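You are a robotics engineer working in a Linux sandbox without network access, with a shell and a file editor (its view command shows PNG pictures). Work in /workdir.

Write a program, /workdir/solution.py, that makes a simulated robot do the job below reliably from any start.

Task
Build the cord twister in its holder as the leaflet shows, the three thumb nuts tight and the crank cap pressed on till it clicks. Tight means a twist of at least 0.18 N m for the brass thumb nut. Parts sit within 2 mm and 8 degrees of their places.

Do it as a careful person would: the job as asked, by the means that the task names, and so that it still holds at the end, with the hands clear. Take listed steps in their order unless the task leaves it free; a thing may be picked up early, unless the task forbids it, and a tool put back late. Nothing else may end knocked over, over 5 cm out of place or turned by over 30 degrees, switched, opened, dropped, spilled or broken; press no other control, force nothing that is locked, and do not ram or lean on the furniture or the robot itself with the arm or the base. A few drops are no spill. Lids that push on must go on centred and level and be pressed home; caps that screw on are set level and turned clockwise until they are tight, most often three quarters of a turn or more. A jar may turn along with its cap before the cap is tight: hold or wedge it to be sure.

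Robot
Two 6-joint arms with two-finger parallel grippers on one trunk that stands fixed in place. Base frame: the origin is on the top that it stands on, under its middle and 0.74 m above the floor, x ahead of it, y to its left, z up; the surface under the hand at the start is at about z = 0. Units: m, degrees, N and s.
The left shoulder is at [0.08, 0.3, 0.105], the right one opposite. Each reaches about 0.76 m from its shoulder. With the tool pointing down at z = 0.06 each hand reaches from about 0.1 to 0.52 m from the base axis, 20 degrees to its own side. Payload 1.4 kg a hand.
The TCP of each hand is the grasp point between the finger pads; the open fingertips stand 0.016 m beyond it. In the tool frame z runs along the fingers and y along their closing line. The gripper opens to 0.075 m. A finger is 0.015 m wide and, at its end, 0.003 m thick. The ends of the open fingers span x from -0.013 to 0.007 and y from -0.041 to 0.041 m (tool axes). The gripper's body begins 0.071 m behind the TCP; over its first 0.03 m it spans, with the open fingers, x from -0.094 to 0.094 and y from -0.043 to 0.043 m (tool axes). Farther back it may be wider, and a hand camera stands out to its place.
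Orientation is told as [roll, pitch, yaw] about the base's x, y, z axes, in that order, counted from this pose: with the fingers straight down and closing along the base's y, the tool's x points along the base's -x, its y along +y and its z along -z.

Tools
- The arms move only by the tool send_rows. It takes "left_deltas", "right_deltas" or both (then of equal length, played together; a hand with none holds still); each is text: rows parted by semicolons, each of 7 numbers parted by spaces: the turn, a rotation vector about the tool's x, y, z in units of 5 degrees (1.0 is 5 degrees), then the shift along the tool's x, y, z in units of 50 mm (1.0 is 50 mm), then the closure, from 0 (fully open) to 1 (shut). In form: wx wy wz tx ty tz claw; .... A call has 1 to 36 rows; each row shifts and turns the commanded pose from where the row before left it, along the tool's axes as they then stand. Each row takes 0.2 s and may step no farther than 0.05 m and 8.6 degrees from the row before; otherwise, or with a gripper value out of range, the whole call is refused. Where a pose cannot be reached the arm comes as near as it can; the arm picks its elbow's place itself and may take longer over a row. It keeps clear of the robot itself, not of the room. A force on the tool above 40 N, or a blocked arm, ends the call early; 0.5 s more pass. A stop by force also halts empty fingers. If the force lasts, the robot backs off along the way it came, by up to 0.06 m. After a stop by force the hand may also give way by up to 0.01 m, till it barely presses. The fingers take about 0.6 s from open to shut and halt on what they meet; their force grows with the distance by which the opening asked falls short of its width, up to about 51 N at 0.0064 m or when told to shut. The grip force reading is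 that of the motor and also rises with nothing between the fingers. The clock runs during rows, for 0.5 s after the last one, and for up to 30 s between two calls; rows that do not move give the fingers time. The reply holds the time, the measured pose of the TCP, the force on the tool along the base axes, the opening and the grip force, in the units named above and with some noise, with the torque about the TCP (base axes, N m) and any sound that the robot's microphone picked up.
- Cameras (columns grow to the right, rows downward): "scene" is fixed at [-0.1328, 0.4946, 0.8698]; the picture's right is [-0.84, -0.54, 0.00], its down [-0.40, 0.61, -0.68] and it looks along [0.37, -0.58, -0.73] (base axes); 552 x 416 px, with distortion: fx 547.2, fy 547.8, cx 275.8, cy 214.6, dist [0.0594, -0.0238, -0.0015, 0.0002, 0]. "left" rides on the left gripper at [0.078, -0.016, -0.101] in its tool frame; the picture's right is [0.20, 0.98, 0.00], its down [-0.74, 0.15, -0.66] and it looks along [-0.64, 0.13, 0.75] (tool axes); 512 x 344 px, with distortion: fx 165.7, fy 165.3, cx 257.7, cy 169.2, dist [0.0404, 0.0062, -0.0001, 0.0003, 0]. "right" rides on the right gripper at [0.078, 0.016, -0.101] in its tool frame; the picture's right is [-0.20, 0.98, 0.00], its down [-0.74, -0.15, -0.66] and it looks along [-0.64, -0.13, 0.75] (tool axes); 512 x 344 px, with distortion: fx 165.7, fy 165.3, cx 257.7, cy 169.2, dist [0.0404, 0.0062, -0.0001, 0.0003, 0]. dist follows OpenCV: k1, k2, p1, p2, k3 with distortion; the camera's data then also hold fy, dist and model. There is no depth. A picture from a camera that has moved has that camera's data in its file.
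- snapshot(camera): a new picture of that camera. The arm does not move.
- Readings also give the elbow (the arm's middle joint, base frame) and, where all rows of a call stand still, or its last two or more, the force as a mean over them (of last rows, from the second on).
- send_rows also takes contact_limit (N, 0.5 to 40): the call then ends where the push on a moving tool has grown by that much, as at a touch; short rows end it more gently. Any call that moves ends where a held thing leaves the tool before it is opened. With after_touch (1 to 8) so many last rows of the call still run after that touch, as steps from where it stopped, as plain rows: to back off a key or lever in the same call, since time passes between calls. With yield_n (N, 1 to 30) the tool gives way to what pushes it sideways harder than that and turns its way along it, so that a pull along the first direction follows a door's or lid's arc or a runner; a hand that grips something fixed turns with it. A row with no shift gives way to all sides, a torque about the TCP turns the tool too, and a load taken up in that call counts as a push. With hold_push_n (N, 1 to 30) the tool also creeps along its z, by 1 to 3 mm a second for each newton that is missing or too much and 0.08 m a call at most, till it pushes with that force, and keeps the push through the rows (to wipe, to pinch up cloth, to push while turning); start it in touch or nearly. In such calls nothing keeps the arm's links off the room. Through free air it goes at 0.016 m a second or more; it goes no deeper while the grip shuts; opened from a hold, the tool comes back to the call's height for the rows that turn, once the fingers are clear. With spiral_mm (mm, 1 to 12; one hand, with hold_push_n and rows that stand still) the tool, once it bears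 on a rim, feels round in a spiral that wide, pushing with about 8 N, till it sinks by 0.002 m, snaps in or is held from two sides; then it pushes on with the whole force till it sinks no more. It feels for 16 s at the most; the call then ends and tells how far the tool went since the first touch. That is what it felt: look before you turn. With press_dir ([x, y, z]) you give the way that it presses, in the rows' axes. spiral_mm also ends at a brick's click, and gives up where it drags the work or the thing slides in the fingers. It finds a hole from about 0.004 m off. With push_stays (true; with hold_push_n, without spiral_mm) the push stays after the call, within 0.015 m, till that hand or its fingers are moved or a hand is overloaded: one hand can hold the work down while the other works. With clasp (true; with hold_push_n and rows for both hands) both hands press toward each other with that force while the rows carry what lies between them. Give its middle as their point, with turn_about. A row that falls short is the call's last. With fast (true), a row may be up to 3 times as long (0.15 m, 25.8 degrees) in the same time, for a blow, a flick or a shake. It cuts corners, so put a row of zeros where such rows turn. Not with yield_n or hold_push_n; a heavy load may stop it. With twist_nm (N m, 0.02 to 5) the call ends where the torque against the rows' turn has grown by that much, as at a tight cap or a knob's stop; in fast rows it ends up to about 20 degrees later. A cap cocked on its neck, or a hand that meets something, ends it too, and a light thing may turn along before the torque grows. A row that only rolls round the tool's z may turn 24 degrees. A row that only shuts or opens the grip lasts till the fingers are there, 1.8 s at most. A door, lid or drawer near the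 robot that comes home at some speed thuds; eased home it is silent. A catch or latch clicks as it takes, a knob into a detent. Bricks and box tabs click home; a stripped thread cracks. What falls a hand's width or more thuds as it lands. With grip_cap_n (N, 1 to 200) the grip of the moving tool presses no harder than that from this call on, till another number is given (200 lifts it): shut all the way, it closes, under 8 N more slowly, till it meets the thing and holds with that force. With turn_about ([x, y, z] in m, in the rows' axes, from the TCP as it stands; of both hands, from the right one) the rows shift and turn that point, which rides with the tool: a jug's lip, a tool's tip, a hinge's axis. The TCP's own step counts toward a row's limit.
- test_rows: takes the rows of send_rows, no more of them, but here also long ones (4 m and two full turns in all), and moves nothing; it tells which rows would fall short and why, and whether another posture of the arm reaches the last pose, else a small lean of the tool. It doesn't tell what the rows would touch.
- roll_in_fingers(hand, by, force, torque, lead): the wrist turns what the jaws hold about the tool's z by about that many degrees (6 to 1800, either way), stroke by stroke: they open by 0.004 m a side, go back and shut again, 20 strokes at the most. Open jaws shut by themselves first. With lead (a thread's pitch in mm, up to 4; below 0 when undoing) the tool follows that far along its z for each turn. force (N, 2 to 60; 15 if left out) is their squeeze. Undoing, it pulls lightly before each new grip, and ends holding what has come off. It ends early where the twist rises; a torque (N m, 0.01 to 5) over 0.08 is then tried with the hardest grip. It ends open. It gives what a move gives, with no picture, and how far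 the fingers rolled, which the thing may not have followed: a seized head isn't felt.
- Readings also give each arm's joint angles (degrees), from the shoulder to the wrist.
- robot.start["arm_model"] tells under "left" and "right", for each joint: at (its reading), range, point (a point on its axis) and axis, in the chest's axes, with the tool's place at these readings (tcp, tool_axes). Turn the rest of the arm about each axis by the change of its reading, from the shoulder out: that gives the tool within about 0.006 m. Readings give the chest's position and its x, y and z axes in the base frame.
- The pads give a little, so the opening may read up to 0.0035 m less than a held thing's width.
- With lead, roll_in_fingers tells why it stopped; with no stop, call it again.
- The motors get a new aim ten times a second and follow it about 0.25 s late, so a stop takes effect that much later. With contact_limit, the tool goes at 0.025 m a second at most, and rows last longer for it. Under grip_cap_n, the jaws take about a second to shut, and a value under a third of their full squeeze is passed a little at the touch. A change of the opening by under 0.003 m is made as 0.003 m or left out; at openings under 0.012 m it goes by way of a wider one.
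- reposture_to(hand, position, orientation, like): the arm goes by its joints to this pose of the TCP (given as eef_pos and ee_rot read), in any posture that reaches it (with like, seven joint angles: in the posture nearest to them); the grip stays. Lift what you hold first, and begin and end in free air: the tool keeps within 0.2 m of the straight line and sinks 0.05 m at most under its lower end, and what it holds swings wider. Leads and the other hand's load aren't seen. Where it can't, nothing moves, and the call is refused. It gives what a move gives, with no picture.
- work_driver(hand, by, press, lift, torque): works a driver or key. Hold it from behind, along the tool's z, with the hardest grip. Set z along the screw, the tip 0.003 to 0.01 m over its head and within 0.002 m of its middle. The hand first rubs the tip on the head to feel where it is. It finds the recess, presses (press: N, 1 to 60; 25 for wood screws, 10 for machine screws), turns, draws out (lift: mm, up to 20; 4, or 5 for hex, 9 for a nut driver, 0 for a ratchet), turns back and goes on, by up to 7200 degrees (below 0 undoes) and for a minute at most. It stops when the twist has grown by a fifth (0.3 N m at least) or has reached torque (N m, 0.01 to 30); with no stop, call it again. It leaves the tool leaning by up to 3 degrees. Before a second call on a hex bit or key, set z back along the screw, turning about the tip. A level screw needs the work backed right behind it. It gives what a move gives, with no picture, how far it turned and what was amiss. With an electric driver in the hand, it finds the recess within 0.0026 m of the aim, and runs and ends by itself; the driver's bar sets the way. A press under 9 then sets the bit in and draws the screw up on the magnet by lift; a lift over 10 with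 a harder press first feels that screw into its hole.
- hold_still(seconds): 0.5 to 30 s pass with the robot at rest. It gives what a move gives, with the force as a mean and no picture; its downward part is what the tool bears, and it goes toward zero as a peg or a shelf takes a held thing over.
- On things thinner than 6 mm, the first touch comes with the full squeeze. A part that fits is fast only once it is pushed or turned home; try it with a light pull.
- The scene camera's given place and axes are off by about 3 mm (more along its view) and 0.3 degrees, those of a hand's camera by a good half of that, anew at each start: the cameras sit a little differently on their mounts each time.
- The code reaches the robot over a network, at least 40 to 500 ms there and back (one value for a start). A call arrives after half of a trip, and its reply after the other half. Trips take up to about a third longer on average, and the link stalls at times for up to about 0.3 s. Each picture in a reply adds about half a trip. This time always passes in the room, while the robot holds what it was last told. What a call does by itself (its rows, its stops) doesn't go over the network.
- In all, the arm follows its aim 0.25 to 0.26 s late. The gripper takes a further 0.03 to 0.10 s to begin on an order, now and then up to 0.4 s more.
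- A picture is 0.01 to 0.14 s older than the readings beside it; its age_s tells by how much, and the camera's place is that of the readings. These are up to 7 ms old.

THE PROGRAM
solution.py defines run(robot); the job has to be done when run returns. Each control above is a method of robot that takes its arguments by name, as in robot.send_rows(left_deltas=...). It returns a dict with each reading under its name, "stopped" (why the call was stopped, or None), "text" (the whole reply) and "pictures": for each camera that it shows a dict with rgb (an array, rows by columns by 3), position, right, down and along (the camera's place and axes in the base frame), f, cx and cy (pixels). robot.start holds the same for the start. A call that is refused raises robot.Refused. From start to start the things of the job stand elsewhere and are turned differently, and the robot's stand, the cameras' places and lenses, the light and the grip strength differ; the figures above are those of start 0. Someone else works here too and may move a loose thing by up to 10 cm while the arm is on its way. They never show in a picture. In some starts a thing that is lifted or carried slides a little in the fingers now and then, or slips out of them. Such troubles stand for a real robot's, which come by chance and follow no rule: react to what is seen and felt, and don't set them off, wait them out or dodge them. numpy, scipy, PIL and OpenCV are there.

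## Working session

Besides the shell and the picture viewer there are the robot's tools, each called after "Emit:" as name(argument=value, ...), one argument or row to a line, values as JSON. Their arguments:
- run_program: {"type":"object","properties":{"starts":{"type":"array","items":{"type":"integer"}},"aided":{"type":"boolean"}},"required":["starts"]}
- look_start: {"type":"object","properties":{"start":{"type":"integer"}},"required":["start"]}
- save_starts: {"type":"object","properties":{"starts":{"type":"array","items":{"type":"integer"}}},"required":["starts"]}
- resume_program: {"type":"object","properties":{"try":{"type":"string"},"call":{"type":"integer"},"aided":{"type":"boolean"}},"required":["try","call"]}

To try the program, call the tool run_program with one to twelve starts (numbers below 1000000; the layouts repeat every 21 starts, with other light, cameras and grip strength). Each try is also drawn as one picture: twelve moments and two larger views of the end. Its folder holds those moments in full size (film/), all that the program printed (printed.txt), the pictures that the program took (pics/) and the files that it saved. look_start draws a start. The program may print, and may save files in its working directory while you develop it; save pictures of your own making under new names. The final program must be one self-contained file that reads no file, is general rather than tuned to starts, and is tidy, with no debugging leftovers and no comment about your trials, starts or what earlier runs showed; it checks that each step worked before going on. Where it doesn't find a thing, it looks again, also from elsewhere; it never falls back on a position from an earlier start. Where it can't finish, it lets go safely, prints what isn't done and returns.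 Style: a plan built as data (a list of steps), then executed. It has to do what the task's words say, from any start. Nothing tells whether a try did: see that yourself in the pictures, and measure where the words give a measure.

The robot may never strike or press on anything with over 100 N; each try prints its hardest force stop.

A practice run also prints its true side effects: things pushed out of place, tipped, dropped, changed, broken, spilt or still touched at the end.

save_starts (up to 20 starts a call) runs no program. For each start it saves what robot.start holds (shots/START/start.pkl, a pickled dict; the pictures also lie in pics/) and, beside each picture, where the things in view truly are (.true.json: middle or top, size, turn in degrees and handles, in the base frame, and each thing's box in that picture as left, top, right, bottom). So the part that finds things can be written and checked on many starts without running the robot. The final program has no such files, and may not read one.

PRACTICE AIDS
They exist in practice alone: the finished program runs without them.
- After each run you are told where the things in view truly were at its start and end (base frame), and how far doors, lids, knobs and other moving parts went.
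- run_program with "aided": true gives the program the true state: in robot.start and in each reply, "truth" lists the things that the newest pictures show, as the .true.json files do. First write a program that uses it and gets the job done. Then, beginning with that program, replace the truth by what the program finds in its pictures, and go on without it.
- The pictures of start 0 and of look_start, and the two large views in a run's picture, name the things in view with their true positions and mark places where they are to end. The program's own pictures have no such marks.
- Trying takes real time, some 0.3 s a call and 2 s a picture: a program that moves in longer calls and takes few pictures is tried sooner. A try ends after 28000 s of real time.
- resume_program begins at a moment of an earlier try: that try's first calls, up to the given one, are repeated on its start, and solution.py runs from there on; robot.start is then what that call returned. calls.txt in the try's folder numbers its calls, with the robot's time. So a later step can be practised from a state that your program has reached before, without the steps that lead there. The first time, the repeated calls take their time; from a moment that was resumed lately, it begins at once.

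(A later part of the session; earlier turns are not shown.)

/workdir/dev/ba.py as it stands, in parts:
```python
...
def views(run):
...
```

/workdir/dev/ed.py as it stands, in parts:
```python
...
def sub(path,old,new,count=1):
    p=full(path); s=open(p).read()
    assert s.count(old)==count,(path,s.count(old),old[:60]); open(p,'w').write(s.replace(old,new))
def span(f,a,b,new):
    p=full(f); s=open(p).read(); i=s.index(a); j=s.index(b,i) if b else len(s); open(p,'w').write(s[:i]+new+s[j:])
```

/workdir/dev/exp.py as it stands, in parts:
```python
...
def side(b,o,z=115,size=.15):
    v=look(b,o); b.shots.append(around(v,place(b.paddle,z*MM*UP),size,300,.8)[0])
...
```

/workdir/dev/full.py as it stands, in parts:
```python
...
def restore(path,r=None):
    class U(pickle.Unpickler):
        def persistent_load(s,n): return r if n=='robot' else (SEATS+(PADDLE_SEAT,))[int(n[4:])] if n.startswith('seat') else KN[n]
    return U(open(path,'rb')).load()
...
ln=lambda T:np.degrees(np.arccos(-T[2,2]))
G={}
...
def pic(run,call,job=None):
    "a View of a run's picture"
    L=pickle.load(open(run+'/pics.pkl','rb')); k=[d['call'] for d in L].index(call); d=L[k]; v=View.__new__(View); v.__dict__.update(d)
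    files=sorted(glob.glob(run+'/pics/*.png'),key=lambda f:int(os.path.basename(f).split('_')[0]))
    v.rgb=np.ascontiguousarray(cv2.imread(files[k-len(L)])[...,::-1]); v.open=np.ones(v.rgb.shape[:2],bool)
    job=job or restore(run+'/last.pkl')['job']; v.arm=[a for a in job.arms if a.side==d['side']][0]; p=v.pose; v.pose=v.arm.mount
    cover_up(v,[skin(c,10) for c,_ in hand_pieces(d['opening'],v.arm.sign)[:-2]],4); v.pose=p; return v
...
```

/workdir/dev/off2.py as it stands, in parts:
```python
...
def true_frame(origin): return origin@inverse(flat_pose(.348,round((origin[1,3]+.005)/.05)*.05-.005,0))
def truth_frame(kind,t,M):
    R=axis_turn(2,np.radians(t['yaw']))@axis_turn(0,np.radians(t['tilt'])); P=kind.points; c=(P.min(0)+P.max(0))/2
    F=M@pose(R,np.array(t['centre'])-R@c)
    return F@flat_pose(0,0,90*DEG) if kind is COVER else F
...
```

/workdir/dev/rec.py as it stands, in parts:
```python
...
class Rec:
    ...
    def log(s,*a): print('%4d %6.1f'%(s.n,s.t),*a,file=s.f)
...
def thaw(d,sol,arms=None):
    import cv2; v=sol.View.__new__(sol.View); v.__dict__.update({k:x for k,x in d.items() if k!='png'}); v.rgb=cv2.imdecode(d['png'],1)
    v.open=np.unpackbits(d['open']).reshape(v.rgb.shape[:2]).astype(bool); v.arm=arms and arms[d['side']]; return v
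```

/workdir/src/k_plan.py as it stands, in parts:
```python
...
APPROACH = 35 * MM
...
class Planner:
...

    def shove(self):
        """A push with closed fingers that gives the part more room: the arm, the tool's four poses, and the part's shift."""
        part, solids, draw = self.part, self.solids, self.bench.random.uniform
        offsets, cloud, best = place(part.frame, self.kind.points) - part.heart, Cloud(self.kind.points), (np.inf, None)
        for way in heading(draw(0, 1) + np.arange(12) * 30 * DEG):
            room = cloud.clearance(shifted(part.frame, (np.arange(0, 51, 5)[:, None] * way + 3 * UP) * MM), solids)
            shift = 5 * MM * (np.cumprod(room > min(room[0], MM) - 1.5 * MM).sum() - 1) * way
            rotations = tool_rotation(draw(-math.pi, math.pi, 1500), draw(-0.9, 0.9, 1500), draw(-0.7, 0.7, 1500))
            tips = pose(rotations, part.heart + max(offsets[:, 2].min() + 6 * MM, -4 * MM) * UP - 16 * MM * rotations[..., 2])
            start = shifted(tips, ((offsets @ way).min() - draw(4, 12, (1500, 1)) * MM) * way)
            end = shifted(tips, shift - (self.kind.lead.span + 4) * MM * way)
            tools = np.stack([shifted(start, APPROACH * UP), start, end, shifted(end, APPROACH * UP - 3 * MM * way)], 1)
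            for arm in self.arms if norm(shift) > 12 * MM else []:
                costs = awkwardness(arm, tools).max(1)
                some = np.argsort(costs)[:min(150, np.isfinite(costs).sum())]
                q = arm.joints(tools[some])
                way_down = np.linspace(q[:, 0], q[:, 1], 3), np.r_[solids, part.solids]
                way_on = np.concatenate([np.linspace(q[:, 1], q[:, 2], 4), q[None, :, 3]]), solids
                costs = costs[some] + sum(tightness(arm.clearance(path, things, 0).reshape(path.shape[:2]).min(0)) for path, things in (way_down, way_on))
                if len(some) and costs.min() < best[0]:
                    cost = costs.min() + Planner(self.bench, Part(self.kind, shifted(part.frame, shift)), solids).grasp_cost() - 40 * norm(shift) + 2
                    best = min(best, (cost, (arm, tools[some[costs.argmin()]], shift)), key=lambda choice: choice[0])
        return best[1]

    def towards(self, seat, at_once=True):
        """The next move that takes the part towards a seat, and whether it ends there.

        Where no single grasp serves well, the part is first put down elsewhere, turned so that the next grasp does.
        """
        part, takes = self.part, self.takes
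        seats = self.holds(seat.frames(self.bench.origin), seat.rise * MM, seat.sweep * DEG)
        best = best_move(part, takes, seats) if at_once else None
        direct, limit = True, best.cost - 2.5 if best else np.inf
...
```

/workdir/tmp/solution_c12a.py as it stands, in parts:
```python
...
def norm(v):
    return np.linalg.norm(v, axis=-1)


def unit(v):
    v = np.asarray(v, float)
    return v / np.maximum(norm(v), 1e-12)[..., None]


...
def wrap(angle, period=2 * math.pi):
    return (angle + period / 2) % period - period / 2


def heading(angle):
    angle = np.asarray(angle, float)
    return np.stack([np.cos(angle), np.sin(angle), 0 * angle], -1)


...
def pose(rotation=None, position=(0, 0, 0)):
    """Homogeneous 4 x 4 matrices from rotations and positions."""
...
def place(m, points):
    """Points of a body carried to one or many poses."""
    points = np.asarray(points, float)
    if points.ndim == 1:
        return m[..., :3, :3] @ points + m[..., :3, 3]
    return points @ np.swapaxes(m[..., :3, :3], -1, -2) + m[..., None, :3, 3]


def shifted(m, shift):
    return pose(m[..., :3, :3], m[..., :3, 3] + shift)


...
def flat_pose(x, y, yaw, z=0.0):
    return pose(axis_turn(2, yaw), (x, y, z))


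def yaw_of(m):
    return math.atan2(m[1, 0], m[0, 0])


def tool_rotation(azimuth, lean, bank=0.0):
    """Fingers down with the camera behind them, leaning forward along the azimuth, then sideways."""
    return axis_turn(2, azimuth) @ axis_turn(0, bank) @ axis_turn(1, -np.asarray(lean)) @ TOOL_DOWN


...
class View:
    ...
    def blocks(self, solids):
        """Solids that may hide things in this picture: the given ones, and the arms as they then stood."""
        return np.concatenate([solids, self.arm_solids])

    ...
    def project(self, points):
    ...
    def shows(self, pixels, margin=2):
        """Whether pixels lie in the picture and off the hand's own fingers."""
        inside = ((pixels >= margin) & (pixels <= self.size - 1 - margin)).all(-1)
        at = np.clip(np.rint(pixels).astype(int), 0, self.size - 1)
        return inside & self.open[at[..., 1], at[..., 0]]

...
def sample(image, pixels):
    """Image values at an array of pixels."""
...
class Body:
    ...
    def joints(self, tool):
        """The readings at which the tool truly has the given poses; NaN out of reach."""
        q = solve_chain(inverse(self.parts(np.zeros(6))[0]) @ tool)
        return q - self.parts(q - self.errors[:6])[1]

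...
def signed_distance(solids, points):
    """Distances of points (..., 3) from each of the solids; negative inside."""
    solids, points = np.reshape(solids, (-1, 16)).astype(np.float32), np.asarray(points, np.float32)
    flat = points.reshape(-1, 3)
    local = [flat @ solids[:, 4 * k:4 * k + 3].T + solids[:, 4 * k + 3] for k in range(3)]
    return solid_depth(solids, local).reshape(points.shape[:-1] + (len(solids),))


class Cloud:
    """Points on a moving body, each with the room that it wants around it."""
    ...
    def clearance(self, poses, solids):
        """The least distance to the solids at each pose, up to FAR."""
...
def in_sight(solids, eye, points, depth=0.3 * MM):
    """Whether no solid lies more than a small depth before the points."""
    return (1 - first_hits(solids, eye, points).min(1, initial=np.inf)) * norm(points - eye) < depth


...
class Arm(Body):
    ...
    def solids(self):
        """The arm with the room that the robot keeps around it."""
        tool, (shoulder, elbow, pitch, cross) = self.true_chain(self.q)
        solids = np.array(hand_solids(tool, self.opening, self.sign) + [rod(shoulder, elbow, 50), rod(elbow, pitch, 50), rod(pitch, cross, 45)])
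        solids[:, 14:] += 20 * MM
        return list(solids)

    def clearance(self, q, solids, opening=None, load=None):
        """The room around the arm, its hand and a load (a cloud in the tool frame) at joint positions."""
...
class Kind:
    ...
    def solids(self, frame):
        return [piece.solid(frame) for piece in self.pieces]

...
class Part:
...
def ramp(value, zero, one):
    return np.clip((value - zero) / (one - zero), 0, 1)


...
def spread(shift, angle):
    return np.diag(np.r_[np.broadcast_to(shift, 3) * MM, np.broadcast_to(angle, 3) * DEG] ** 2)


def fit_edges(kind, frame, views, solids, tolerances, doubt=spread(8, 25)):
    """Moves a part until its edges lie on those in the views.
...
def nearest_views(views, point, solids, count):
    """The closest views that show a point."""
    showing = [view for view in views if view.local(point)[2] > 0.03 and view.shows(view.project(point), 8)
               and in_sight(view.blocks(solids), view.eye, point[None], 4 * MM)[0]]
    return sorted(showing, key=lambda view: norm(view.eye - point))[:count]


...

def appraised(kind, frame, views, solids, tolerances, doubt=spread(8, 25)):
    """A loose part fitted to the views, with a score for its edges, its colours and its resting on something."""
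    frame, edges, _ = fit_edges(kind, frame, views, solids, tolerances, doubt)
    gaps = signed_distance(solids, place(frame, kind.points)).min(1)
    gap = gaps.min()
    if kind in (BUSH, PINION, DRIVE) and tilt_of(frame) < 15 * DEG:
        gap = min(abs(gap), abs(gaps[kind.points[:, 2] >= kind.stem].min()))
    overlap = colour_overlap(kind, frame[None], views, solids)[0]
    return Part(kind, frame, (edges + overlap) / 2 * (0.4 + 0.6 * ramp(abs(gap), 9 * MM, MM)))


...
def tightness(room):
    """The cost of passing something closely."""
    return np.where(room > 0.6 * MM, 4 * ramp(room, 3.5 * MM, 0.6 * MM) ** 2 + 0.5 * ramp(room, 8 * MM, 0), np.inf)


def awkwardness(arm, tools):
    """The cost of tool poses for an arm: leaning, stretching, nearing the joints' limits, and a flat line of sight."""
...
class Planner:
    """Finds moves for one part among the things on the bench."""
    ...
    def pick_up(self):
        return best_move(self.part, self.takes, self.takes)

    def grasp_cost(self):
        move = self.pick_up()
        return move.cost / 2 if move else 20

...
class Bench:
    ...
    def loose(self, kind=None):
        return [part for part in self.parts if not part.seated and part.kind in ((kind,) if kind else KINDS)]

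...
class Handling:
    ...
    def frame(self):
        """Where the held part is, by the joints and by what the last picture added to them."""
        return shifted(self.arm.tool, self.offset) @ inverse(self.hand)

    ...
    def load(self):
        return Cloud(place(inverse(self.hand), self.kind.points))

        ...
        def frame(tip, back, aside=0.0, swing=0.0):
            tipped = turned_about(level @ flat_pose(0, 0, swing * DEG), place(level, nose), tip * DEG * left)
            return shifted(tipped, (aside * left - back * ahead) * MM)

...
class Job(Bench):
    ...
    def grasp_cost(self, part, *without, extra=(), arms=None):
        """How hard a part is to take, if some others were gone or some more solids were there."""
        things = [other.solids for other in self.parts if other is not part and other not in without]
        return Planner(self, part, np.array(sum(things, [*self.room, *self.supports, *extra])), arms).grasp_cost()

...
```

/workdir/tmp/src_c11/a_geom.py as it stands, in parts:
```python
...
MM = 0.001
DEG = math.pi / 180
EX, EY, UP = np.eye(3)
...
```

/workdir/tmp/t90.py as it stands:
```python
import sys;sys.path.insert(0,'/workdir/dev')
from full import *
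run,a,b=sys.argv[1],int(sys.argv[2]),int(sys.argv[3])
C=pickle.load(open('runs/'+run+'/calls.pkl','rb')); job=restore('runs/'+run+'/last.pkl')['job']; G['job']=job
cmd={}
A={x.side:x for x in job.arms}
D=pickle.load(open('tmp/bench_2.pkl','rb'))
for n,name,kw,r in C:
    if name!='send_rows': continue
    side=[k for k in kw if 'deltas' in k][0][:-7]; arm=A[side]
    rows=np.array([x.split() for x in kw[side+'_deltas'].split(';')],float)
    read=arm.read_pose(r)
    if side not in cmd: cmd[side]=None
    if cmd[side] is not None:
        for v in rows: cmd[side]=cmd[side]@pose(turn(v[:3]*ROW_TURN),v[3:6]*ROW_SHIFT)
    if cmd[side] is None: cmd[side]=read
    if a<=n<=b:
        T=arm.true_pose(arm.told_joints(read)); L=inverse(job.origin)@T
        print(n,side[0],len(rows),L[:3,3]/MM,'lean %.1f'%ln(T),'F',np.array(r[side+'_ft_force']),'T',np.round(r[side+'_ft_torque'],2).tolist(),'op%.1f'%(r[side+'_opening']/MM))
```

```bash
cd /workdir; export OMP_NUM_THREADS=1 OPENBLAS_NUM_THREADS=1; cat > tmp/t112.py <<'E'
import sys;sys.path.insert(0,'/workdir/dev')
from full import *
job=restore('runs/047_start120/s19.pkl')['job']; G['job']=job
part=job.loose(NUT)[0]; print(part.heart/MM, job.arms[0].foot/MM, job.arms[0].errors/DEG, np.degrees(job.arms[0].limits))
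F=part.frame.copy()
print('      ',*['%5d'%x for x in range(100,171,10)])
for y in range(-420,-259,20):
    row=[]
    for x in range(100,171,10):
        part.frame=F.copy(); part.frame[:2,3]=x*MM,y*MM
        if signed_distance(job.solids(part),part.heart+4*MM*UP).min()<11*MM: row.append('    -'); continue
        m=Planner(job,part).pick_up(); row.append('%s%4.1f'%(m.arm.side[0],m.cost/2) if m else '    X')
    print(y,*row,flush=True)
E
time python tmp/t112.py; cat src/b_camera.py | sed -n 60,134p >/dev/null; sed -n 1,200p src/a_geom.py | sed -n 105,193p
```

```text
[ 117.1 -365.4    7.8] [  60. -300.    0.] [-0.1  0.3 -0.2 -0.2  1.  -3.2  0.  -0.1 -0.2 -0.2 -1.1 -0.2 -0.  -0.2 -0.2  0.1 -0.   0.   0.   0.1  0.   0.4  0.7  0.2] [[-148.  173.]
 [ -88.  118.]
 [  25.  175.]
 [ -88.   88.]
 [ -88.   88.]
 [-118.  118.]]
         100   110   120   130   140   150   160   170
-420 r 0.0 r 0.4 r-0.1 r-0.1 r-0.1 r-0.1 r-0.1 r-0.1
-400     - r 0.2 r 0.1 r-0.1 r-0.1 r-0.1 r-0.1 r-0.1
-380     -     X r 5.7 r 0.2 r 0.2 r 0.1 r-0.1 r-0.1
-360     -     X     X r 1.0 r 0.1 r-0.1 r 0.3 r 0.1
-340     -     X     X r10.4 r 2.6 r 0.4 r 0.3 r-0.1
-320     -     -     X     X r 2.7 r 0.1 r 0.1 r 0.4
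-300     -     -     X     X r 1.1 r 0.0 r-0.0 r-0.1
-280     -     -     X     X r 0.2 r 0.0 r-0.0 r-0.1
-260     -     X     X r 0.9 r 0.0 r-0.0 r-0.1 r-0.1


def difference(a, b):
    """The step that nudges pose b into pose a."""
    rotation = a[..., :3, :3] @ np.swapaxes(b[..., :3, :3], -1, -2)
    return np.concatenate([a[..., :3, 3] - b[..., :3, 3], turn_vector(rotation)], -1)


def turned_about(m, point, rotvec):
    rotation = turn(rotvec)
    return pose(rotation, point - rotation @ point) @ m


def flat_pose(x, y, yaw, z=0.0):
    return pose(axis_turn(2, yaw), (x, y, z))


def yaw_of(m):
    return math.atan2(m[1, 0], m[0, 0])


def tool_rotation(azimuth, lean, bank=0.0):
    """Fingers down with the camera behind them, leaning forward along the azimuth, then sideways."""
    return axis_turn(2, azimuth) @ axis_turn(0, bank) @ axis_turn(1, -np.asarray(lean)) @ TOOL_DOWN


# ---------------------------------------------------------------- kinematics

BASE_X, BASE_Y = 0.06, 0.3
SHOULDER = np.array([0.02, 0.0, 0.105])
UPPER_ARM = 0.264
FOREARM = np.array([0.245, 0.0, 0.06])
WRIST = 0.074
WRIST_TO_TCP = np.array([0.044, 0.0, 0.1663])
LINK_MASSES = (1.5, 1.0, 0.47, 0.4, 0.7)


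def chain(q):
    """Tool pose and joint centres (shoulder, elbow, wrist pitch, wrist cross) over the arm's foot."""
    q = np.asarray(q, float)
    swing = axis_turn(2, q[..., 0])
    upper = swing @ axis_turn(1, q[..., 1])
    fore = upper @ axis_turn(1, q[..., 2] - math.pi / 2)
    wrist = fore @ axis_turn(1, q[..., 3] - math.pi / 2)
    hand = wrist @ axis_turn(0, q[..., 4]) @ axis_turn(2, q[..., 5]) @ TOOL_DOWN
    shoulder = swing @ SHOULDER
    elbow = shoulder + upper[..., 2] * UPPER_ARM
    pitch = elbow + fore @ FOREARM
    cross = pitch - wrist[..., 2] * WRIST
    return pose(hand, cross + hand @ WRIST_TO_TCP), np.stack([shoulder, elbow, pitch, cross], -2)


def solve_chain(tool):
    """Joint angles, elbow up, for tool poses over the arm's foot; NaN out of reach."""
    cross = place(tool, -WRIST_TO_TCP)
    q1 = np.arctan2(cross[..., 1], cross[..., 0])
    m = axis_turn(2, -q1) @ tool[..., :3, :3] @ TOOL_DOWN
    slope = np.arctan2(m[..., 0, 2], m[..., 2, 2])
    q5 = -np.arcsin(np.clip(m[..., 1, 2], -1, 1))
    q6 = np.arctan2(m[..., 1, 0], m[..., 1, 1])
    out = np.hypot(cross[..., 0], cross[..., 1]) + WRIST * np.sin(slope) - SHOULDER[0]
    high = cross[..., 2] + WRIST * np.cos(slope) - SHOULDER[2]
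    fore = norm(FOREARM)
    with np.errstate(invalid="ignore"):
        bend = np.arccos((out ** 2 + high ** 2 - UPPER_ARM ** 2 - fore ** 2) / (2 * UPPER_ARM * fore))
    q2 = np.arctan2(out, high) - np.arctan2(fore * np.sin(bend), UPPER_ARM + fore * np.cos(bend))
    q3 = bend + math.atan2(FOREARM[2], FOREARM[0])
    return np.stack([q1, q2, q3, slope + math.pi - q2 - q3, q5, q6], -1)


def joint_axes(q):
    """A point on each joint's axis, the axes, and the tool pose."""
    tool, centres = chain(q)
    level = heading(q[..., 0] + math.pi / 2)
    across = unit(np.cross(level, centres[..., 2, :] - centres[..., 3, :]))
    axes = np.stack([UP + 0 * level, level, level, level, across, -tool[..., :3, 2]], -2)
    points = np.concatenate([0 * centres[..., :1, :], centres, centres[..., 3:, :]], -2)
    return points, axes, tool


def gravity_torques(q):
    points, axes, tool = joint_axes(np.asarray(q, float))
    p = np.moveaxis(points, -2, 0)
    middles = [(p[1] + p[2]) / 2, (p[2] + p[3]) / 2, (p[3] + p[4]) / 2, p[4], place(tool, (-0.035, 0, -0.11))]
    torques = np.zeros(np.shape(q))
    for link, (mass, middle) in enumerate(zip(LINK_MASSES, middles)):
        moment = dot(axes, np.cross(middle[..., None, :] - points, -9.81 * mass * UP))
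        torques[..., :link + 2] += moment[..., :link + 2]
    return torques
real	0m14.262s
user	0m14.082s
sys	0m0.140s
```

```bash
cd /workdir; export OMP_NUM_THREADS=1 OPENBLAS_NUM_THREADS=1; cat > tmp/t113.py <<'E'
import sys;sys.path.insert(0,'/workdir/dev')
from full import *
job=restore('runs/047_start120/s19.pkl')['job']; G['job']=job
part=job.loose(NUT)[0]; self=Planner(job,part)
solids, draw = self.solids, self.bench.random.uniform
offsets, cloud = place(part.frame, self.kind.points) - part.heart, Cloud(self.kind.points)
N=6000
for ang in range(0,360,15):
    way=heading(ang*DEG)
    room = cloud.clearance(shifted(part.frame, (np.arange(0, 51, 5)[:, None] * way + 3 * UP) * MM), solids)
    shift = 5 * MM * (np.cumprod(room > min(room[0], MM) - 1.5 * MM).sum() - 1) * way
    rotations = tool_rotation(draw(-math.pi, math.pi, N), draw(-0.9, 0.9, N), draw(-0.7, 0.7, N))
    tips = pose(rotations, part.heart + max(offsets[:, 2].min() + 6 * MM, -4 * MM) * UP - 16 * MM * rotations[..., 2])
    start = shifted(tips, ((offsets @ way).min() - draw(4, 12, (N, 1)) * MM) * way)
    end = shifted(tips, shift - (self.kind.lead.span + 4) * MM * way)
    tools = np.stack([shifted(start, APPROACH * UP), start, end, shifted(end, APPROACH * UP - 3 * MM * way)], 1)
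    out=[]
    for arm in self.arms:
        costs = awkwardness(arm, tools).max(1)
        some = np.argsort(costs)[:min(1500, np.isfinite(costs).sum())]
        if not len(some): out.append('none'); continue
        q = arm.joints(tools[some])
        way_down = np.linspace(q[:, 0], q[:, 1], 3), np.r_[solids, part.solids]
        way_on = np.concatenate([np.linspace(q[:, 1], q[:, 2], 4), q[None, :, 3]]), solids
        costs = costs[some] + sum(tightness(arm.clearance(path, things, 0).reshape(path.shape[:2]).min(0)) for path, things in (way_down, way_on))
        k=costs.argmin(); out.append('%s n%d ok%d best %.1f rank %d y.way %.2f lean %d'%(arm.side,len(some),np.isfinite(costs).sum(),costs.min(),k,tools[some[k],1,:3,1]@way,ln(tools[some[k],1])))
    print(ang,np.rint(shift/MM),out,'%.1f'%Planner(self.bench, Part(self.kind, shifted(part.frame, shift)), solids).grasp_cost(),flush=True)
E
time python tmp/t113.py; python tmp/t90.py runs/047_start120 678 690
```

```text
0 [50.  0.  0.] ['right n1500 ok0 best inf rank 0 y.way 0.92 lean 1', 'left n139 ok0 best inf rank 0 y.way -0.33 lean 53'] -0.1
15 [48. 13.  0.] ['right n1500 ok0 best inf rank 0 y.way 0.65 lean 2', 'left n108 ok0 best inf rank 0 y.way -0.49 lean 47'] -0.1
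30 [43. 25.  0.] ['right n1500 ok0 best inf rank 0 y.way 0.80 lean 2', 'left n113 ok0 best inf rank 0 y.way -0.02 lean 42'] 0.1
45 [35. 35.  0.] ['right n1500 ok0 best inf rank 0 y.way 1.00 lean 1', 'left n87 ok0 best inf rank 0 y.way 0.18 lean 44'] 0.1
60 [25. 43.  0.] ['right n1500 ok17 best 1.2 rank 1383 y.way 0.23 lean 32', 'left n82 ok0 best inf rank 0 y.way -0.80 lean 45'] 2.6
75 [13. 48.  0.] ['right n1500 ok27 best 0.6 rank 838 y.way 0.76 lean 28', 'left n86 ok0 best inf rank 0 y.way -0.74 lean 57'] 20.0
90 [ 0. 45.  0.] ['right n1500 ok24 best 0.8 rank 529 y.way 0.85 lean 29', 'left n59 ok0 best inf rank 0 y.way 0.65 lean 55'] 20.0
105 [-6. 24.  0.] ['right n1500 ok75 best 0.6 rank 365 y.way -0.10 lean 19', 'left n64 ok0 best inf rank 0 y.way -0.57 lean 52'] 20.0
120 [-5.  9.  0.] ['right n1500 ok169 best 0.4 rank 294 y.way 0.94 lean 17', 'left n70 ok0 best inf rank 0 y.way 0.77 lean 43'] 20.0
135 [-4.  4.  0.] ['right n1500 ok211 best 0.4 rank 288 y.way -0.71 lean 10', 'left n98 ok0 best inf rank 0 y.way -0.27 lean 44'] 20.0
150 [-4.  2.  0.] ['right n1500 ok205 best 0.4 rank 381 y.way -0.83 lean 15', 'left n99 ok0 best inf rank 0 y.way 0.71 lean 45'] 20.0
165 [-5.  1.  0.] ['right n1500 ok208 best 0.4 rank 340 y.way -0.91 lean 13', 'left n131 ok0 best inf rank 0 y.way 0.16 lean 47'] 20.0
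180 [-5.  0.  0.] ['right n1500 ok187 best 0.4 rank 115 y.way -0.99 lean 10', 'left n150 ok0 best inf rank 0 y.way 0.35 lean 45'] 20.0
195 [-5. -1.  0.] ['right n1500 ok149 best 0.4 rank 385 y.way -0.96 lean 15', 'left n180 ok0 best inf rank 0 y.way 0.48 lean 42'] 20.0
210 [-4. -3.  0.] ['right n1500 ok114 best 0.4 rank 456 y.way -0.81 lean 19', 'left n227 ok0 best inf rank 0 y.way 0.08 lean 44'] 20.0
225 [-4. -4.  0.] ['right n1500 ok81 best 0.5 rank 583 y.way -0.83 lean 21', 'left n239 ok0 best inf rank 0 y.way -0.19 lean 42'] 20.0
240 [-5. -9.  0.] ['right n1500 ok42 best 0.6 rank 693 y.way -0.07 lean 24', 'left n233 ok0 best inf rank 0 y.way 0.77 lean 48'] 20.0
255 [ -6. -24.   0.] ['right n1500 ok8 best 0.8 rank 1102 y.way -0.63 lean 35', 'left n127 ok0 best inf rank 0 y.way 0.77 lean 45'] 5.3
270 [ -0. -50.   0.] ['right n1500 ok5 best 2.1 rank 568 y.way -0.76 lean 29', 'left n38 ok0 best inf rank 0 y.way 0.70 lean 49'] -0.1
285 [ 13. -48.   0.] ['right n1500 ok1 best 7.4 rank 653 y.way -0.91 lean 32', 'left n20 ok0 best inf rank 0 y.way 0.58 lean 44'] -0.1
300 [ 25. -43.   0.] ['right n1500 ok0 best inf rank 0 y.way 0.81 lean 1', 'left n34 ok0 best inf rank 0 y.way 0.46 lean 42'] -0.1
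315 [ 35. -35.   0.] ['right n1500 ok0 best inf rank 0 y.way 0.48 lean 2', 'left n52 ok0 best inf rank 0 y.way 0.25 lean 55'] -0.1
330 [ 43. -25.   0.] ['right n1500 ok0 best inf rank 0 y.way 1.00 lean 2', 'left n68 ok0 best inf rank 0 y.way 0.12 lean 42'] -0.1
345 [ 48. -13.   0.] ['right n1500 ok0 best inf rank 0 y.way -0.14 lean 2', 'left n110 ok0 best inf rank 0 y.way -0.14 lean 57'] 0.2
real	0m55.829s
user	0m50.600s
sys	0m5.188s
Traceback (most recent call last):
  File "/workdir/tmp/t90.py", line 4, in <module>
    C=pickle.load(open('runs/'+run+'/calls.pkl','rb')); job=restore('runs/'+run+'/last.pkl')['job']; G['job']=job
                  ~~~~^^^^^^^^^^^^^^^^^^^^^^^^^^^^^^^
FileNotFoundError: [Errno 2] No such file or directory: 'runs/runs/047_start120/calls.pkl'
```

```bash
cd /workdir; export OMP_NUM_THREADS=1 OPENBLAS_NUM_THREADS=1; cp -r src tmp/src_c12
cat > tmp/t114.py <<'E'
import sys;sys.path.insert(0,'/workdir/dev')
from full import *
job=restore('runs/047_start120/s19.pkl')['job']; G['job']=job
part=job.loose(NUT)[0]; self=Planner(job,part)
solids, draw = self.solids, self.bench.random.uniform
offsets, cloud = place(part.frame, self.kind.points) - part.heart, Cloud(self.kind.points)
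N=1500; arm=job.arms[0]
for ang in list(range(240,301,10))+list(range(40,91,10)):
  way=heading(ang*DEG)
  room = cloud.clearance(shifted(part.frame, (np.arange(0, 51, 5)[:, None] * way + 3 * UP) * MM), solids)
  shift = 5 * MM * (np.cumprod(room > min(room[0], MM) - 1.5 * MM).sum() - 1) * way
  out=[]
  for fam,opening,play in ((90,0,6),(270,0,6),(0,12,20),(180,12,20)):
    rotations = tool_rotation((ang+fam+draw(-play,play,N))*DEG, draw(-0.9, 0.9, N), draw(-0.8, 0.8, N))
    tips = pose(rotations, part.heart + max(offsets[:, 2].min() + 6 * MM, -4 * MM) * UP - 16 * MM * rotations[..., 2])
    start = shifted(tips, ((offsets @ way).min() - draw(4, 14, (N, 1)) * MM) * way)
    end = shifted(tips, shift - (self.kind.lead.span + 4) * MM * way)
    tools = np.stack([shifted(start, APPROACH * UP), start, end, shifted(end, APPROACH * UP - 3 * MM * way)], 1)
    costs = awkwardness(arm, tools).max(1); some=np.flatnonzero(np.isfinite(costs))
    if not len(some): out.append('none'); continue
    q=arm.joints(tools[some]); r=arm.clearance(q[:,1],np.r_[solids,part.solids],opening*MM); n1=(r>.6*MM).sum(); some=some[r>.6*MM]; q=q[r>.6*MM]
    if not len(some): out.append('%d: 0 (%.1f)'%(fam,r.max()/MM)); continue
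    way_down = np.linspace(q[:, 0], q[:, 1], 3), np.r_[solids, part.solids]
    way_on = np.concatenate([np.linspace(q[:, 1], q[:, 2], 4), q[None, :, 3]]), solids
    costs = costs[some] + sum(tightness(arm.clearance(path, things, opening*MM).reshape(path.shape[:2]).min(0)) for path, things in (way_down, way_on))
    out.append('%d: %d %d c%.1f l%d'%(fam,n1,np.isfinite(costs).sum(),costs.min(),ln(tools[some[costs.argmin()],1])))
  print(ang,np.rint(shift/MM),out,'%.1f'%Planner(self.bench, Part(self.kind, shifted(part.frame, shift)), solids).grasp_cost(),flush=True)
E
time python tmp/t114.py; python tmp/t90.py 047_start120 678 690 | cut -c1-200
```

```text
240 [-5. -9.  0.] ['90: 15 0 cinf l35', '270: 0 (-35.2)', '0: 14 11 c2.0 l23', '180: 39 31 c1.9 l21'] 20.0
250 [ -7. -19.   0.] ['90: 0 (0.4)', '270: 0 (-29.3)', '0: 4 3 c5.3 l26', '180: 16 13 c4.0 l27'] 20.0
260 [ -9. -49.   0.] ['90: 6 6 c2.2 l36', '270: 0 (-26.3)', '0: 5 4 c5.7 l30', '180: 11 7 c6.5 l28'] 0.0
270 [ -0. -50.   0.] ['90: 14 8 c1.6 l31', '270: 0 (-22.5)', '0: 2 2 c8.7 l29', '180: 1 0 cinf l34'] -0.1
280 [  9. -49.   0.] ['90: 23 10 c2.3 l31', '270: 0 (-17.4)', '0: 0 (-0.2)', '180: 0 (0.0)'] -0.1
290 [ 17. -47.   0.] ['90: 0 (-0.1)', '270: 0 (-14.8)', '0: 0 (-1.8)', '180: 0 (-7.4)'] -0.1
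300 [ 25. -43.   0.] ['90: 0 (-1.7)', '270: 0 (-13.0)', '0: 0 (-4.2)', '180: 0 (-18.8)'] -0.1
40 [38. 32.  0.] ['90: 0 (-54.1)', '270: 0 (-4.2)', '0: 0 (-6.2)', '180: 0 (-7.4)'] 0.1
50 [32. 38.  0.] ['90: 0 (-55.2)', '270: 0 (-3.5)', '0: 0 (-3.9)', '180: 0 (-4.0)'] 0.2
60 [25. 43.  0.] ['90: 0 (-28.8)', '270: 0 (-0.4)', '0: 0 (-1.1)', '180: 0 (-1.0)'] 2.6
70 [17. 47.  0.] ['90: 0 (-22.2)', '270: 131 1 c8.7 l43', '0: 8 6 c4.5 l27', '180: 29 8 c4.6 l24'] 20.0
80 [ 9. 49.  0.] ['90: 0 (-11.4)', '270: 182 12 c1.7 l42', '0: 9 3 c6.1 l29', '180: 102 24 c4.7 l26'] 20.0
90 [ 0. 45.  0.] ['90: 2 0 cinf l36', '270: 224 24 c1.6 l34', '0: 5 0 cinf l33', '180: 120 1 c9.2 l34'] 20.0
679 r 11 [-117.7 -316.3  230.6] lean 52.1 F [1.4 0.  1. ] T [0.02, 0.02, -0.03] op31.7
680 r 1 [-117.4 -315.7  229.8] lean 52.5 F [ 0.7 -2.  -0.6] T [-0.02, -0.06, 0.05] op0.0
681 r 19 [-220.  -198.1   52.3] lean 30.6 F [0.  0.3 0.4] T [-0.01, 0.0, -0.01] op0.0
682 r 6 [-220.4 -196.6   18.1] lean 31.0 F [ 0.6 -0.5  0.8] T [0.01, 0.04, 0.01] op0.0
683 r 1 [-220.1 -194.    17.9] lean 31.2 F [ 1.6 -2.9 -0.2] T [-0.02, 0.04, 0.05] op0.0
684 r 1 [-220.4 -193.7   18.3] lean 31.2 F [-0.1 -1.1 -0.9] T [-0.02, -0.03, 0.02] op0.0
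685 r 1 [-220.  -193.4   18.5] lean 31.1 F [-0.1  0.3 -0.4] T [-0.04, -0.01, -0.01] op0.0
686 r 10 [-228.6 -225.7   22.5] lean 32.1 F [0.4 2.  1.7] T [-0.01, 0.0, -0.02] op0.0
687 r 5 [-228.6 -223.1   57.8] lean 32.3 F [-0.8  0.7 -0.4] T [-0.04, -0.03, -0.01] op0.0
688 r 9 [-208.5 -224.6   31.2] lean 32.4 F [ 0.  -0.2  0.9] T [0.01, 0.02, 0.02] op0.0
690 r 24 [-256.  -289.2   31. ] lean 46.4 F [0.3 0.3 0.7] T [0.01, 0.0, 0.0] op0.0
real	0m11.335s
user	0m10.902s
sys	0m0.377s
```

```bash
cd /workdir; export OMP_NUM_THREADS=1 OPENBLAS_NUM_THREADS=1; cat > tmp/e1.py <<'E'
import sys;sys.path.insert(0,'/workdir/dev')
from ed import *
span('src/k_plan.py','    def shove(self):','    def towards(self','''    def pushes(self, arm, way, length, count=2000):
        """The best way to push the part with the flat of the closed fingers: its cost, the tool's four poses, and the part's shift."""
        part, random, draw = self.part, self.bench.random, self.bench.random.uniform
        offsets, with_part = place(part.frame, self.kind.points) - part.heart, np.r_[self.solids, part.solids]
        askew, lengths = random.choice((6, 6, 90), count) * draw(-DEG, DEG, count), np.minimum(length, draw(20, 90, (count, 1)) * MM)
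        rotations = tool_rotation(math.atan2(way[1], way[0]) + random.choice((90, -90), count) * DEG + askew, draw(-0.9, 0.9, count), draw(-0.8, 0.8, count))
        tips = pose(rotations, part.heart + max(offsets[:, 2].min() + 6 * MM, -4 * MM) * UP - 16 * MM * rotations[..., 2])
        start = shifted(tips, ((offsets @ way).min() - draw(4, 14, (count, 1)) * MM) * way)
        end = shifted(tips, (lengths - (self.kind.lead.span + 3) * MM) * way)
        tools = np.stack([shifted(start, APPROACH * UP), start, end, shifted(end, APPROACH * UP - 3 * MM * way)], 1)
        costs = awkwardness(arm, tools).max(1) + 8 * ramp(np.abs(askew), 5 * DEG, 40 * DEG) - 60 * lengths[:, 0]
        some = np.flatnonzero(costs < np.inf)
        costs[some] += tightness(arm.clearance(arm.joints(start[some]), with_part, 0)) / 2
        some = np.argsort(costs)[:min(40, np.isfinite(costs).sum())]
        q = arm.joints(tools[some])
        paths = (np.linspace(q[:, 0], q[:, 1], 3), with_part), (np.concatenate([np.linspace(q[:, 1], q[:, 2], 4), q[None, :, 3]]), self.solids)
        costs = costs[some] + sum(tightness(arm.clearance(path, things, 0).reshape(path.shape[:2]).min(0)) for path, things in paths) / 2
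        return min(zip(costs, tools[some], lengths[some] * way), key=lambda push: push[0], default=(np.inf, None, None))

    def shove(self):
        """A push that gives the part more room: the arm, the tool's four poses, and the part's shift."""
        part, cloud, best = self.part, Cloud(self.kind.points), (np.inf, None)
        for way in heading(self.bench.random.uniform(0, 1) + np.arange(24) * 15 * DEG):
            room = cloud.clearance(shifted(part.frame, (np.arange(0, 51, 5)[:, None] * way + 3 * UP) * MM), self.solids)
            length = 5 * MM * (np.cumprod(room > min(room[0], MM) - 1.5 * MM).sum() - 1)
            for arm in self.arms if length > 12 * MM else []:
                cost, tools, shift = self.pushes(arm, way, length)
                if cost < best[0] + 1:
                    moved = Part(self.kind, shifted(part.frame, shift))
                    open_air = signed_distance(np.r_[self.solids, arm.barred], moved.heart + 40 * MM * UP).min()
                    cost += Planner(self.bench, moved, self.solids).grasp_cost() + 3 * ramp(open_air, 40 * MM, 0)
                    best = min(best, (cost, (arm, tools, shift)), key=lambda choice: choice[0])
        return best[1]

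''')
E
python tmp/e1.py; cat dev/ed.py; cat > tmp/t115.py <<'E'
import sys;sys.path.insert(0,'/workdir/dev')
from full import *
job=restore('runs/047_start120/s19.pkl')['job']; G['job']=job
part=job.loose(NUT)[0]; F=part.frame.copy()
for xy in ((117,-365),(117,-365),(117,-365),(119,-367),(111,-391),(121,-357),(112,-337),(130,-320),(133,-300),(125,-270)):
    part.frame=F.copy(); part.frame[:2,3]=np.array(xy)*MM; t=time.time()
    o=Planner(job,part).shove()
    if o: part.frame=shifted(part.frame,o[2]); print(xy,o[0].side,o[2]/MM,'align %.2f lean %d'%(o[1][1,:3,1]@unit(o[2])/norm(o[1][1,:2,1]),ln(o[1][1])),'after %.1f'%Planner(job,part).grasp_cost(),'%.0fs'%(time.time()-t),flush=True)
    else: print(xy,None)
E
python tmp/t115.py
```

```text
def full(f): return f if '/' in f else '/workdir/src/'+f.removesuffix('.py')+'.py'
def sub(path,old,new,count=1):
    p=full(path); s=open(p).read()
    assert s.count(old)==count,(path,s.count(old),old[:60]); open(p,'w').write(s.replace(old,new))
def span(f,a,b,new):
    p=full(f); s=open(p).read(); i=s.index(a); j=s.index(b,i) if b else len(s); open(p,'w').write(s[:i]+new+s[j:])
(117, -365) right [ -8.  -49.3   0. ] align -1.00 lean 34 after 0.0 6s
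(117, -365) right [ -2.7 -49.9   0. ] align -1.00 lean 31 after -0.1 5s
(117, -365) right [ -5.  -33.2   0. ] align -1.00 lean 38 after 0.4 5s
(119, -367) right [  6.1 -44.1   0. ] align -1.00 lean 32 after -0.1 5s
(111, -391) right [-15.  -47.7   0. ] align -0.99 lean 28 after 0.3 5s
(121, -357) right [ 14.1 -48.    0. ] align -1.00 lean 32 after -0.1 6s
(112, -337) None
(130, -320) right [29.5 40.4  0. ] align 1.00 lean 37 after -0.0 7s
(133, -300) right [ 16.7 -47.1   0. ] align -0.57 lean 34 after 0.1 8s
(125, -270) right [-3.4 23.1  0. ] align 0.96 lean 32 after 1.4 8s
```

```bash
cd /workdir; export OMP_NUM_THREADS=1 OPENBLAS_NUM_THREADS=1; cat > tmp/e2.py <<'E'
import sys;sys.path.insert(0,'/workdir/dev')
from ed import *
sub('i_see','''def appraised(kind, frame''','''def turned_to_holes(frame, views, solids):
    """The cover's frame, turned to where the views show its three stud holes if they show them clearly."""
    angles, total, count = np.arange(-60, 300) * DEG, 0, 0.5
    rings = place(frame, (np.array([52, 45, 59])[:, None, None] * heading(angles + 60 * DEG) + COVER.lead.z[1] * UP) * MM)
    for view in views:
        pixels = view.project(rings)
        seen = view.shows(pixels).all(0) & in_sight(np.r_[view.blocks(solids), COVER.solids(frame)], view.eye, rings[0], 1.5 * MM)
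        weight = seen * np.minimum(1, 0.15 / norm(rings[0] - view.eye)) ** 2
        on, inner, outer = np.log(sample(view.rgb, pixels) + 8.0)
        contrast = np.minimum(np.minimum(norm(on - inner), norm(on - outer)), 0.3)
        total, count = total + (weight * contrast).reshape(3, -1).sum(0), count + weight.reshape(3, -1).sum(0)
    marks = ndimage.uniform_filter1d(total / count, 7, mode="wrap") if views else np.zeros(1)
    return frame @ flat_pose(0, 0, angles[marks.argmax()]) if marks.max() > 2.5 * np.median(marks) + 0.01 else frame


def appraised(kind, frame''')
E
python tmp/e2.py; grep -n "STUDS = " src/g_paddle.py; cat dev/off2.py | head -70
```

```text
7:STUDS = 52 * heading(np.radians([60, -60, 180]))[:, :2]
"offline benches from saved surveys"
import sys,os,glob;sys.path.insert(0,'/workdir/dev')
import ld;sol=ld.load_src();from sol import *
from rec import *
np.set_printoptions(precision=2,suppress=True,linewidth=200)
U6=np.array([MM]*3+[DEG]*3)
NAMES=('brass bush','pinion spindle','spacer','drive gear','gear cover','twister crank','brass thumb nut','crank cap'); KIND=dict(zip(NAMES,(BUSH,PINION,SPACER,DRIVE,COVER,CRANK,NUT,CAP)))
def zoom(v,k,box=None,gamma=1):
    x0,y0,x1,y1=box or (0,0,*v.size)
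    M=np.array([[k,0,-k*x0],[0,k,-k*y0]],float); im=cv2.warpAffine(v.rgb[...,::-1],M,(int((x1-x0)*k),int((y1-y0)*k)),flags=cv2.INTER_CUBIC)
    if gamma!=1: im=(255*(im/255.)**gamma).astype(np.uint8)
    def dots(P,c=(0,255,0),r=0):
        for p in (v.project(P)-[x0,y0])*k: cv2.circle(im,(int(round(p[0])),int(round(p[1]))),r or int(im.shape[0]>300),c,-1)
    return im,dots
def around(v,p,size,out=300,gamma=1):
    c=v.project(p); h=size/2*v.focal[0]/v.local(p)[2]
    return zoom(v,(out+.01)/(2*h),(c[0]-h,c[1]-h,c[0]+h,c[1]+h),gamma)
def sheet(ims,n,path='/workdir/tmp/a.png'):
    ims=list(ims); ims+=[0*ims[0]]*(-len(ims)%n); cv2.imwrite(path,np.vstack([np.hstack(ims[i:i+n]) for i in range(0,len(ims),n)]))
def draw(v,kind,F,size=None,out=200,gamma=.7,more=()):
    im,d=around(v,place(F,kind.middle),size or 2.6*kind.size+.006,out,gamma); P,T,s=kind.outline(place(inverse(F),v.eye)); d(place(F,P))
    for k,G in more: d(place(G,k.outline(place(inverse(G),v.eye))[0]),(0,0,255))
    return im
def true_frame(origin): return origin@inverse(flat_pose(.348,round((origin[1,3]+.005)/.05)*.05-.005,0))
def truth_frame(kind,t,M):
    R=axis_turn(2,np.radians(t['yaw']))@axis_turn(0,np.radians(t['tilt'])); P=kind.points; c=(P.min(0)+P.max(0))/2
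    F=M@pose(R,np.array(t['centre'])-R@c)
    return F@flat_pose(0,0,90*DEG) if kind is COVER else F
def true_parts(truth,M): return [Part(KIND[t['name']],truth_frame(KIND[t['name']],t,M)) for t in truth if t['name'] in KIND and 'centre' in t]
def dump(b,path):
    pickle.dump(dict(start=b.start,errors=[a.errors for a in b.arms],tint=[a.tint for a in b.arms],origin=b.origin,rack=b.rack,room=b.room,supports=b.supports,
        views=[freeze(v) for v in b.views],parts=[(p.kind.name,p.frame,p.score,p.seated,p.inspected) for p in b.parts],truth=b.truth),open(path,'wb'))
def undump(path,robot=None,views=True):
    D=pickle.load(open(path,'rb'))
    class R: start=D['start']
    b=Bench(R); A={a.side:a for a in b.arms}; b.start=D['start']; K={k.name:k for k in KINDS+(PADDLE,)}
    for a,e,t in zip(b.arms,D['errors'],D['tint']): a.errors=e; a.tint=t; a.q=a.parked; a.command=a.told_pose(a.q)
    b.origin,b.rack,b.room,b.supports,b.truth=(D[k] for k in('origin','rack','room','supports','truth')); b.views=[thaw(d,sol,A) for d in D['views']] if views else []
    b.room[:6]=room_solids(b.origin)[:6]; b.parts=[Part(K[n],*r) for n,*r in D['parts']]; b.paddle=b.parts[0]; b.M=true_frame(b.origin); return b
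def convert(run):
    D=pickle.load(open('/workdir/runs/'+run+'/data.pkl','rb'))
    class R: start=D['start']
    b=Bench(R); A={a.side:a for a in b.arms}; V=[thaw(d,sol,A) for d in D['views']]; b.start={k:v for k,v in D['start'].items() if k!='pictures'}
    for v in V: v.pose=v.arm.camera(v.q); v.arm_solids=np.zeros((0,16)); v.__dict__.pop('white',None)
    b.views=V[:24]; b.find_origin(); b.views=V
    for v in V[24:]: v.pose=v.arm.camera(v.q)
    b.anchor(Survey(b.arms,b.views),(2,1.5,1,.7,.6,.5,.4)); b.find_boards()
    b.truth=list({(t['name'],tuple(np.round(np.array(t['centre'])/.003))):t for v in V for t in getattr(v,'truth',None) or [] if 'centre' in t}.values())
    dump(b,'/workdir/tmp/bench_%s.pkl'%run.split('start')[1])
```

```bash
cd /workdir; export OMP_NUM_THREADS=1 OPENBLAS_NUM_THREADS=1; cat > tmp/t116.py <<'E'
import sys;sys.path.insert(0,'/workdir/dev')
from full import *
rng=np.random.default_rng(0)
uf=ndimage.uniform_filter1d
def spy(*a,**k): G['marks']=o=uf(*a,**k); return o
ndimage.uniform_filter1d=spy
def test(F,views,solids):
    out=[]
    for k in range(3):
        g=shifted(F@flat_pose(0,0,rng.uniform(-1,1)),rng.normal(0,1.2,3)*(1,1,.3)*MM); f=turned_to_holes(g,views,solids); m=G['marks']
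        out.append('%5.1f(%.2f/%.3f)'%(wrap(yaw_of(f)-yaw_of(F),120*DEG)/DEG,m.max(),np.median(m)))
    return ' '.join(out)
for run in sorted(glob.glob('runs/047_*'))+sorted(glob.glob('runs/045_*'))[:6]:
    job=restore(run+'/s2.pkl')['job']; G['job']=job; M=true_frame(job.origin)
    V=[thaw(d,sol,{a.side:a for a in job.arms}) for d in pickle.load(open(run+'/views.pkl','rb'))]
    part=job.loose(COVER)[0]; P_=pickle.load(open(run+'/pics.pkl','rb'))
    t=[t for d in P_[:30] for t in d['truth'] if t['name']=='gear cover'][0]
    s='%s yawerr %.1f survey %s'%(run[5:],wrap(yaw_of(part.frame)-yaw_of(truth_frame(COVER,t,M)),120*DEG)/DEG,test(part.frame,nearest_views(V,part.heart,job.solids(part),6),job.solids(part)))
    held=[d for d in P_ if d['held']=='gear cover']
    if held:
        d=held[0]; v=pic(run,d['call']); t=[t for t in d['truth'] if t['name']=='gear cover'][0]
        t=dict(t,tilt=0); F=fit_edges(COVER,truth_frame(COVER,t,M),[v],job.supports,FINE,spread(2,(2,2,1)))[0]
        s+=' | hand '+test(F,[v],np.array(job.supports))
    print(s,flush=True)
E
python tmp/t116.py
```

```text
047_start105 yawerr 0.6 survey  -0.3(0.26/0.026)  -0.1(0.25/0.027)  -0.0(0.26/0.028) | hand  -0.0(0.22/0.026)  -0.4(0.24/0.026)  -1.1(0.22/0.023)
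047_start107 yawerr 0.0 survey   0.2(0.26/0.021)  -0.7(0.25/0.022)  -0.8(0.26/0.021) | hand   1.4(0.23/0.025)   1.2(0.19/0.028)   1.6(0.23/0.025)
047_start108 yawerr -0.1 survey   0.3(0.19/0.022)   0.1(0.20/0.024)   0.3(0.21/0.022) | hand   0.1(0.20/0.025)  -0.1(0.21/0.025)  -0.5(0.23/0.022)
047_start112 yawerr -0.3 survey   0.2(0.24/0.027)   0.4(0.23/0.030)   0.4(0.26/0.028) | hand  -0.8(0.22/0.023)  -1.0(0.20/0.025)  -0.9(0.23/0.022)
047_start113 yawerr -0.0 survey  -0.3(0.25/0.028)   0.6(0.25/0.028)   0.4(0.25/0.028) | hand  -0.9(0.23/0.022)  -0.4(0.24/0.024)  -0.9(0.22/0.023)
047_start117 yawerr 0.2 survey   0.4(0.25/0.034)  -0.5(0.24/0.036)   0.2(0.25/0.035) | hand  -1.0(0.21/0.027)  -3.0(0.21/0.029)  -0.6(0.24/0.025)
047_start119 yawerr -0.6 survey  -0.0(0.23/0.030)   0.5(0.26/0.028)   0.2(0.26/0.028) | hand   1.5(0.22/0.027)   0.6(0.23/0.027)   0.6(0.24/0.025)
047_start120 yawerr -0.4 survey   0.7(0.23/0.021)   0.8(0.25/0.021)  -0.6(0.21/0.025) | hand   0.5(0.23/0.023)  -1.0(0.24/0.021)  -0.0(0.20/0.021)
047_start121 yawerr 0.1 survey   0.2(0.25/0.023)   0.3(0.25/0.023)   0.1(0.24/0.026) | hand   1.0(0.23/0.021)  -0.1(0.19/0.023)  -1.2(0.23/0.023)
047_start123 yawerr -0.2 survey   0.3(0.25/0.029)  -0.6(0.23/0.030)   0.1(0.23/0.030)
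047_start124 yawerr -0.2 survey   0.2(0.26/0.026)  -0.7(0.22/0.028)  -0.9(0.15/0.031) | hand  -0.2(0.23/0.022)  -0.6(0.22/0.021)  -0.8(0.24/0.021)
047_start125 yawerr -0.2 survey  -0.3(0.23/0.024)  -0.4(0.24/0.023)  -0.5(0.23/0.025) | hand  -0.3(0.22/0.022)   0.4(0.16/0.020)   0.3(0.23/0.019)
045_start101 yawerr -0.3 survey   0.0(0.23/0.024)   0.1(0.25/0.023)   0.5(0.23/0.023) | hand  -0.2(0.23/0.019)  -1.3(0.23/0.020)  -0.5(0.24/0.019)
045_start85 yawerr 0.4 survey   0.4(0.24/0.021)  -0.4(0.26/0.021)   0.3(0.26/0.021) | hand   0.6(0.23/0.026)  -0.4(0.23/0.027)   1.0(0.23/0.025)
045_start88 yawerr -0.1 survey   0.5(0.25/0.024)  -0.1(0.25/0.024)   0.6(0.25/0.025) | hand  -0.3(0.22/0.024)   0.5(0.24/0.029)   0.1(0.24/0.020)
045_start89 yawerr 0.1 survey  -0.3(0.22/0.027)  -0.1(0.24/0.026)   0.0(0.25/0.025) | hand  -0.5(0.20/0.037)   0.3(0.24/0.031)  -0.8(0.22/0.036)
045_start90 yawerr 0.0 survey  -0.6(0.23/0.022)  -0.7(0.26/0.021)   0.1(0.25/0.023) | hand   0.9(0.23/0.027)   0.4(0.22/0.027)   1.9(0.22/0.027)
045_start93 yawerr 0.1 survey  -0.3(0.26/0.020)  -0.5(0.24/0.021)   0.1(0.25/0.021) | hand  -2.1(0.23/0.035)  -1.8(0.21/0.030)  -1.2(0.22/0.034)
```

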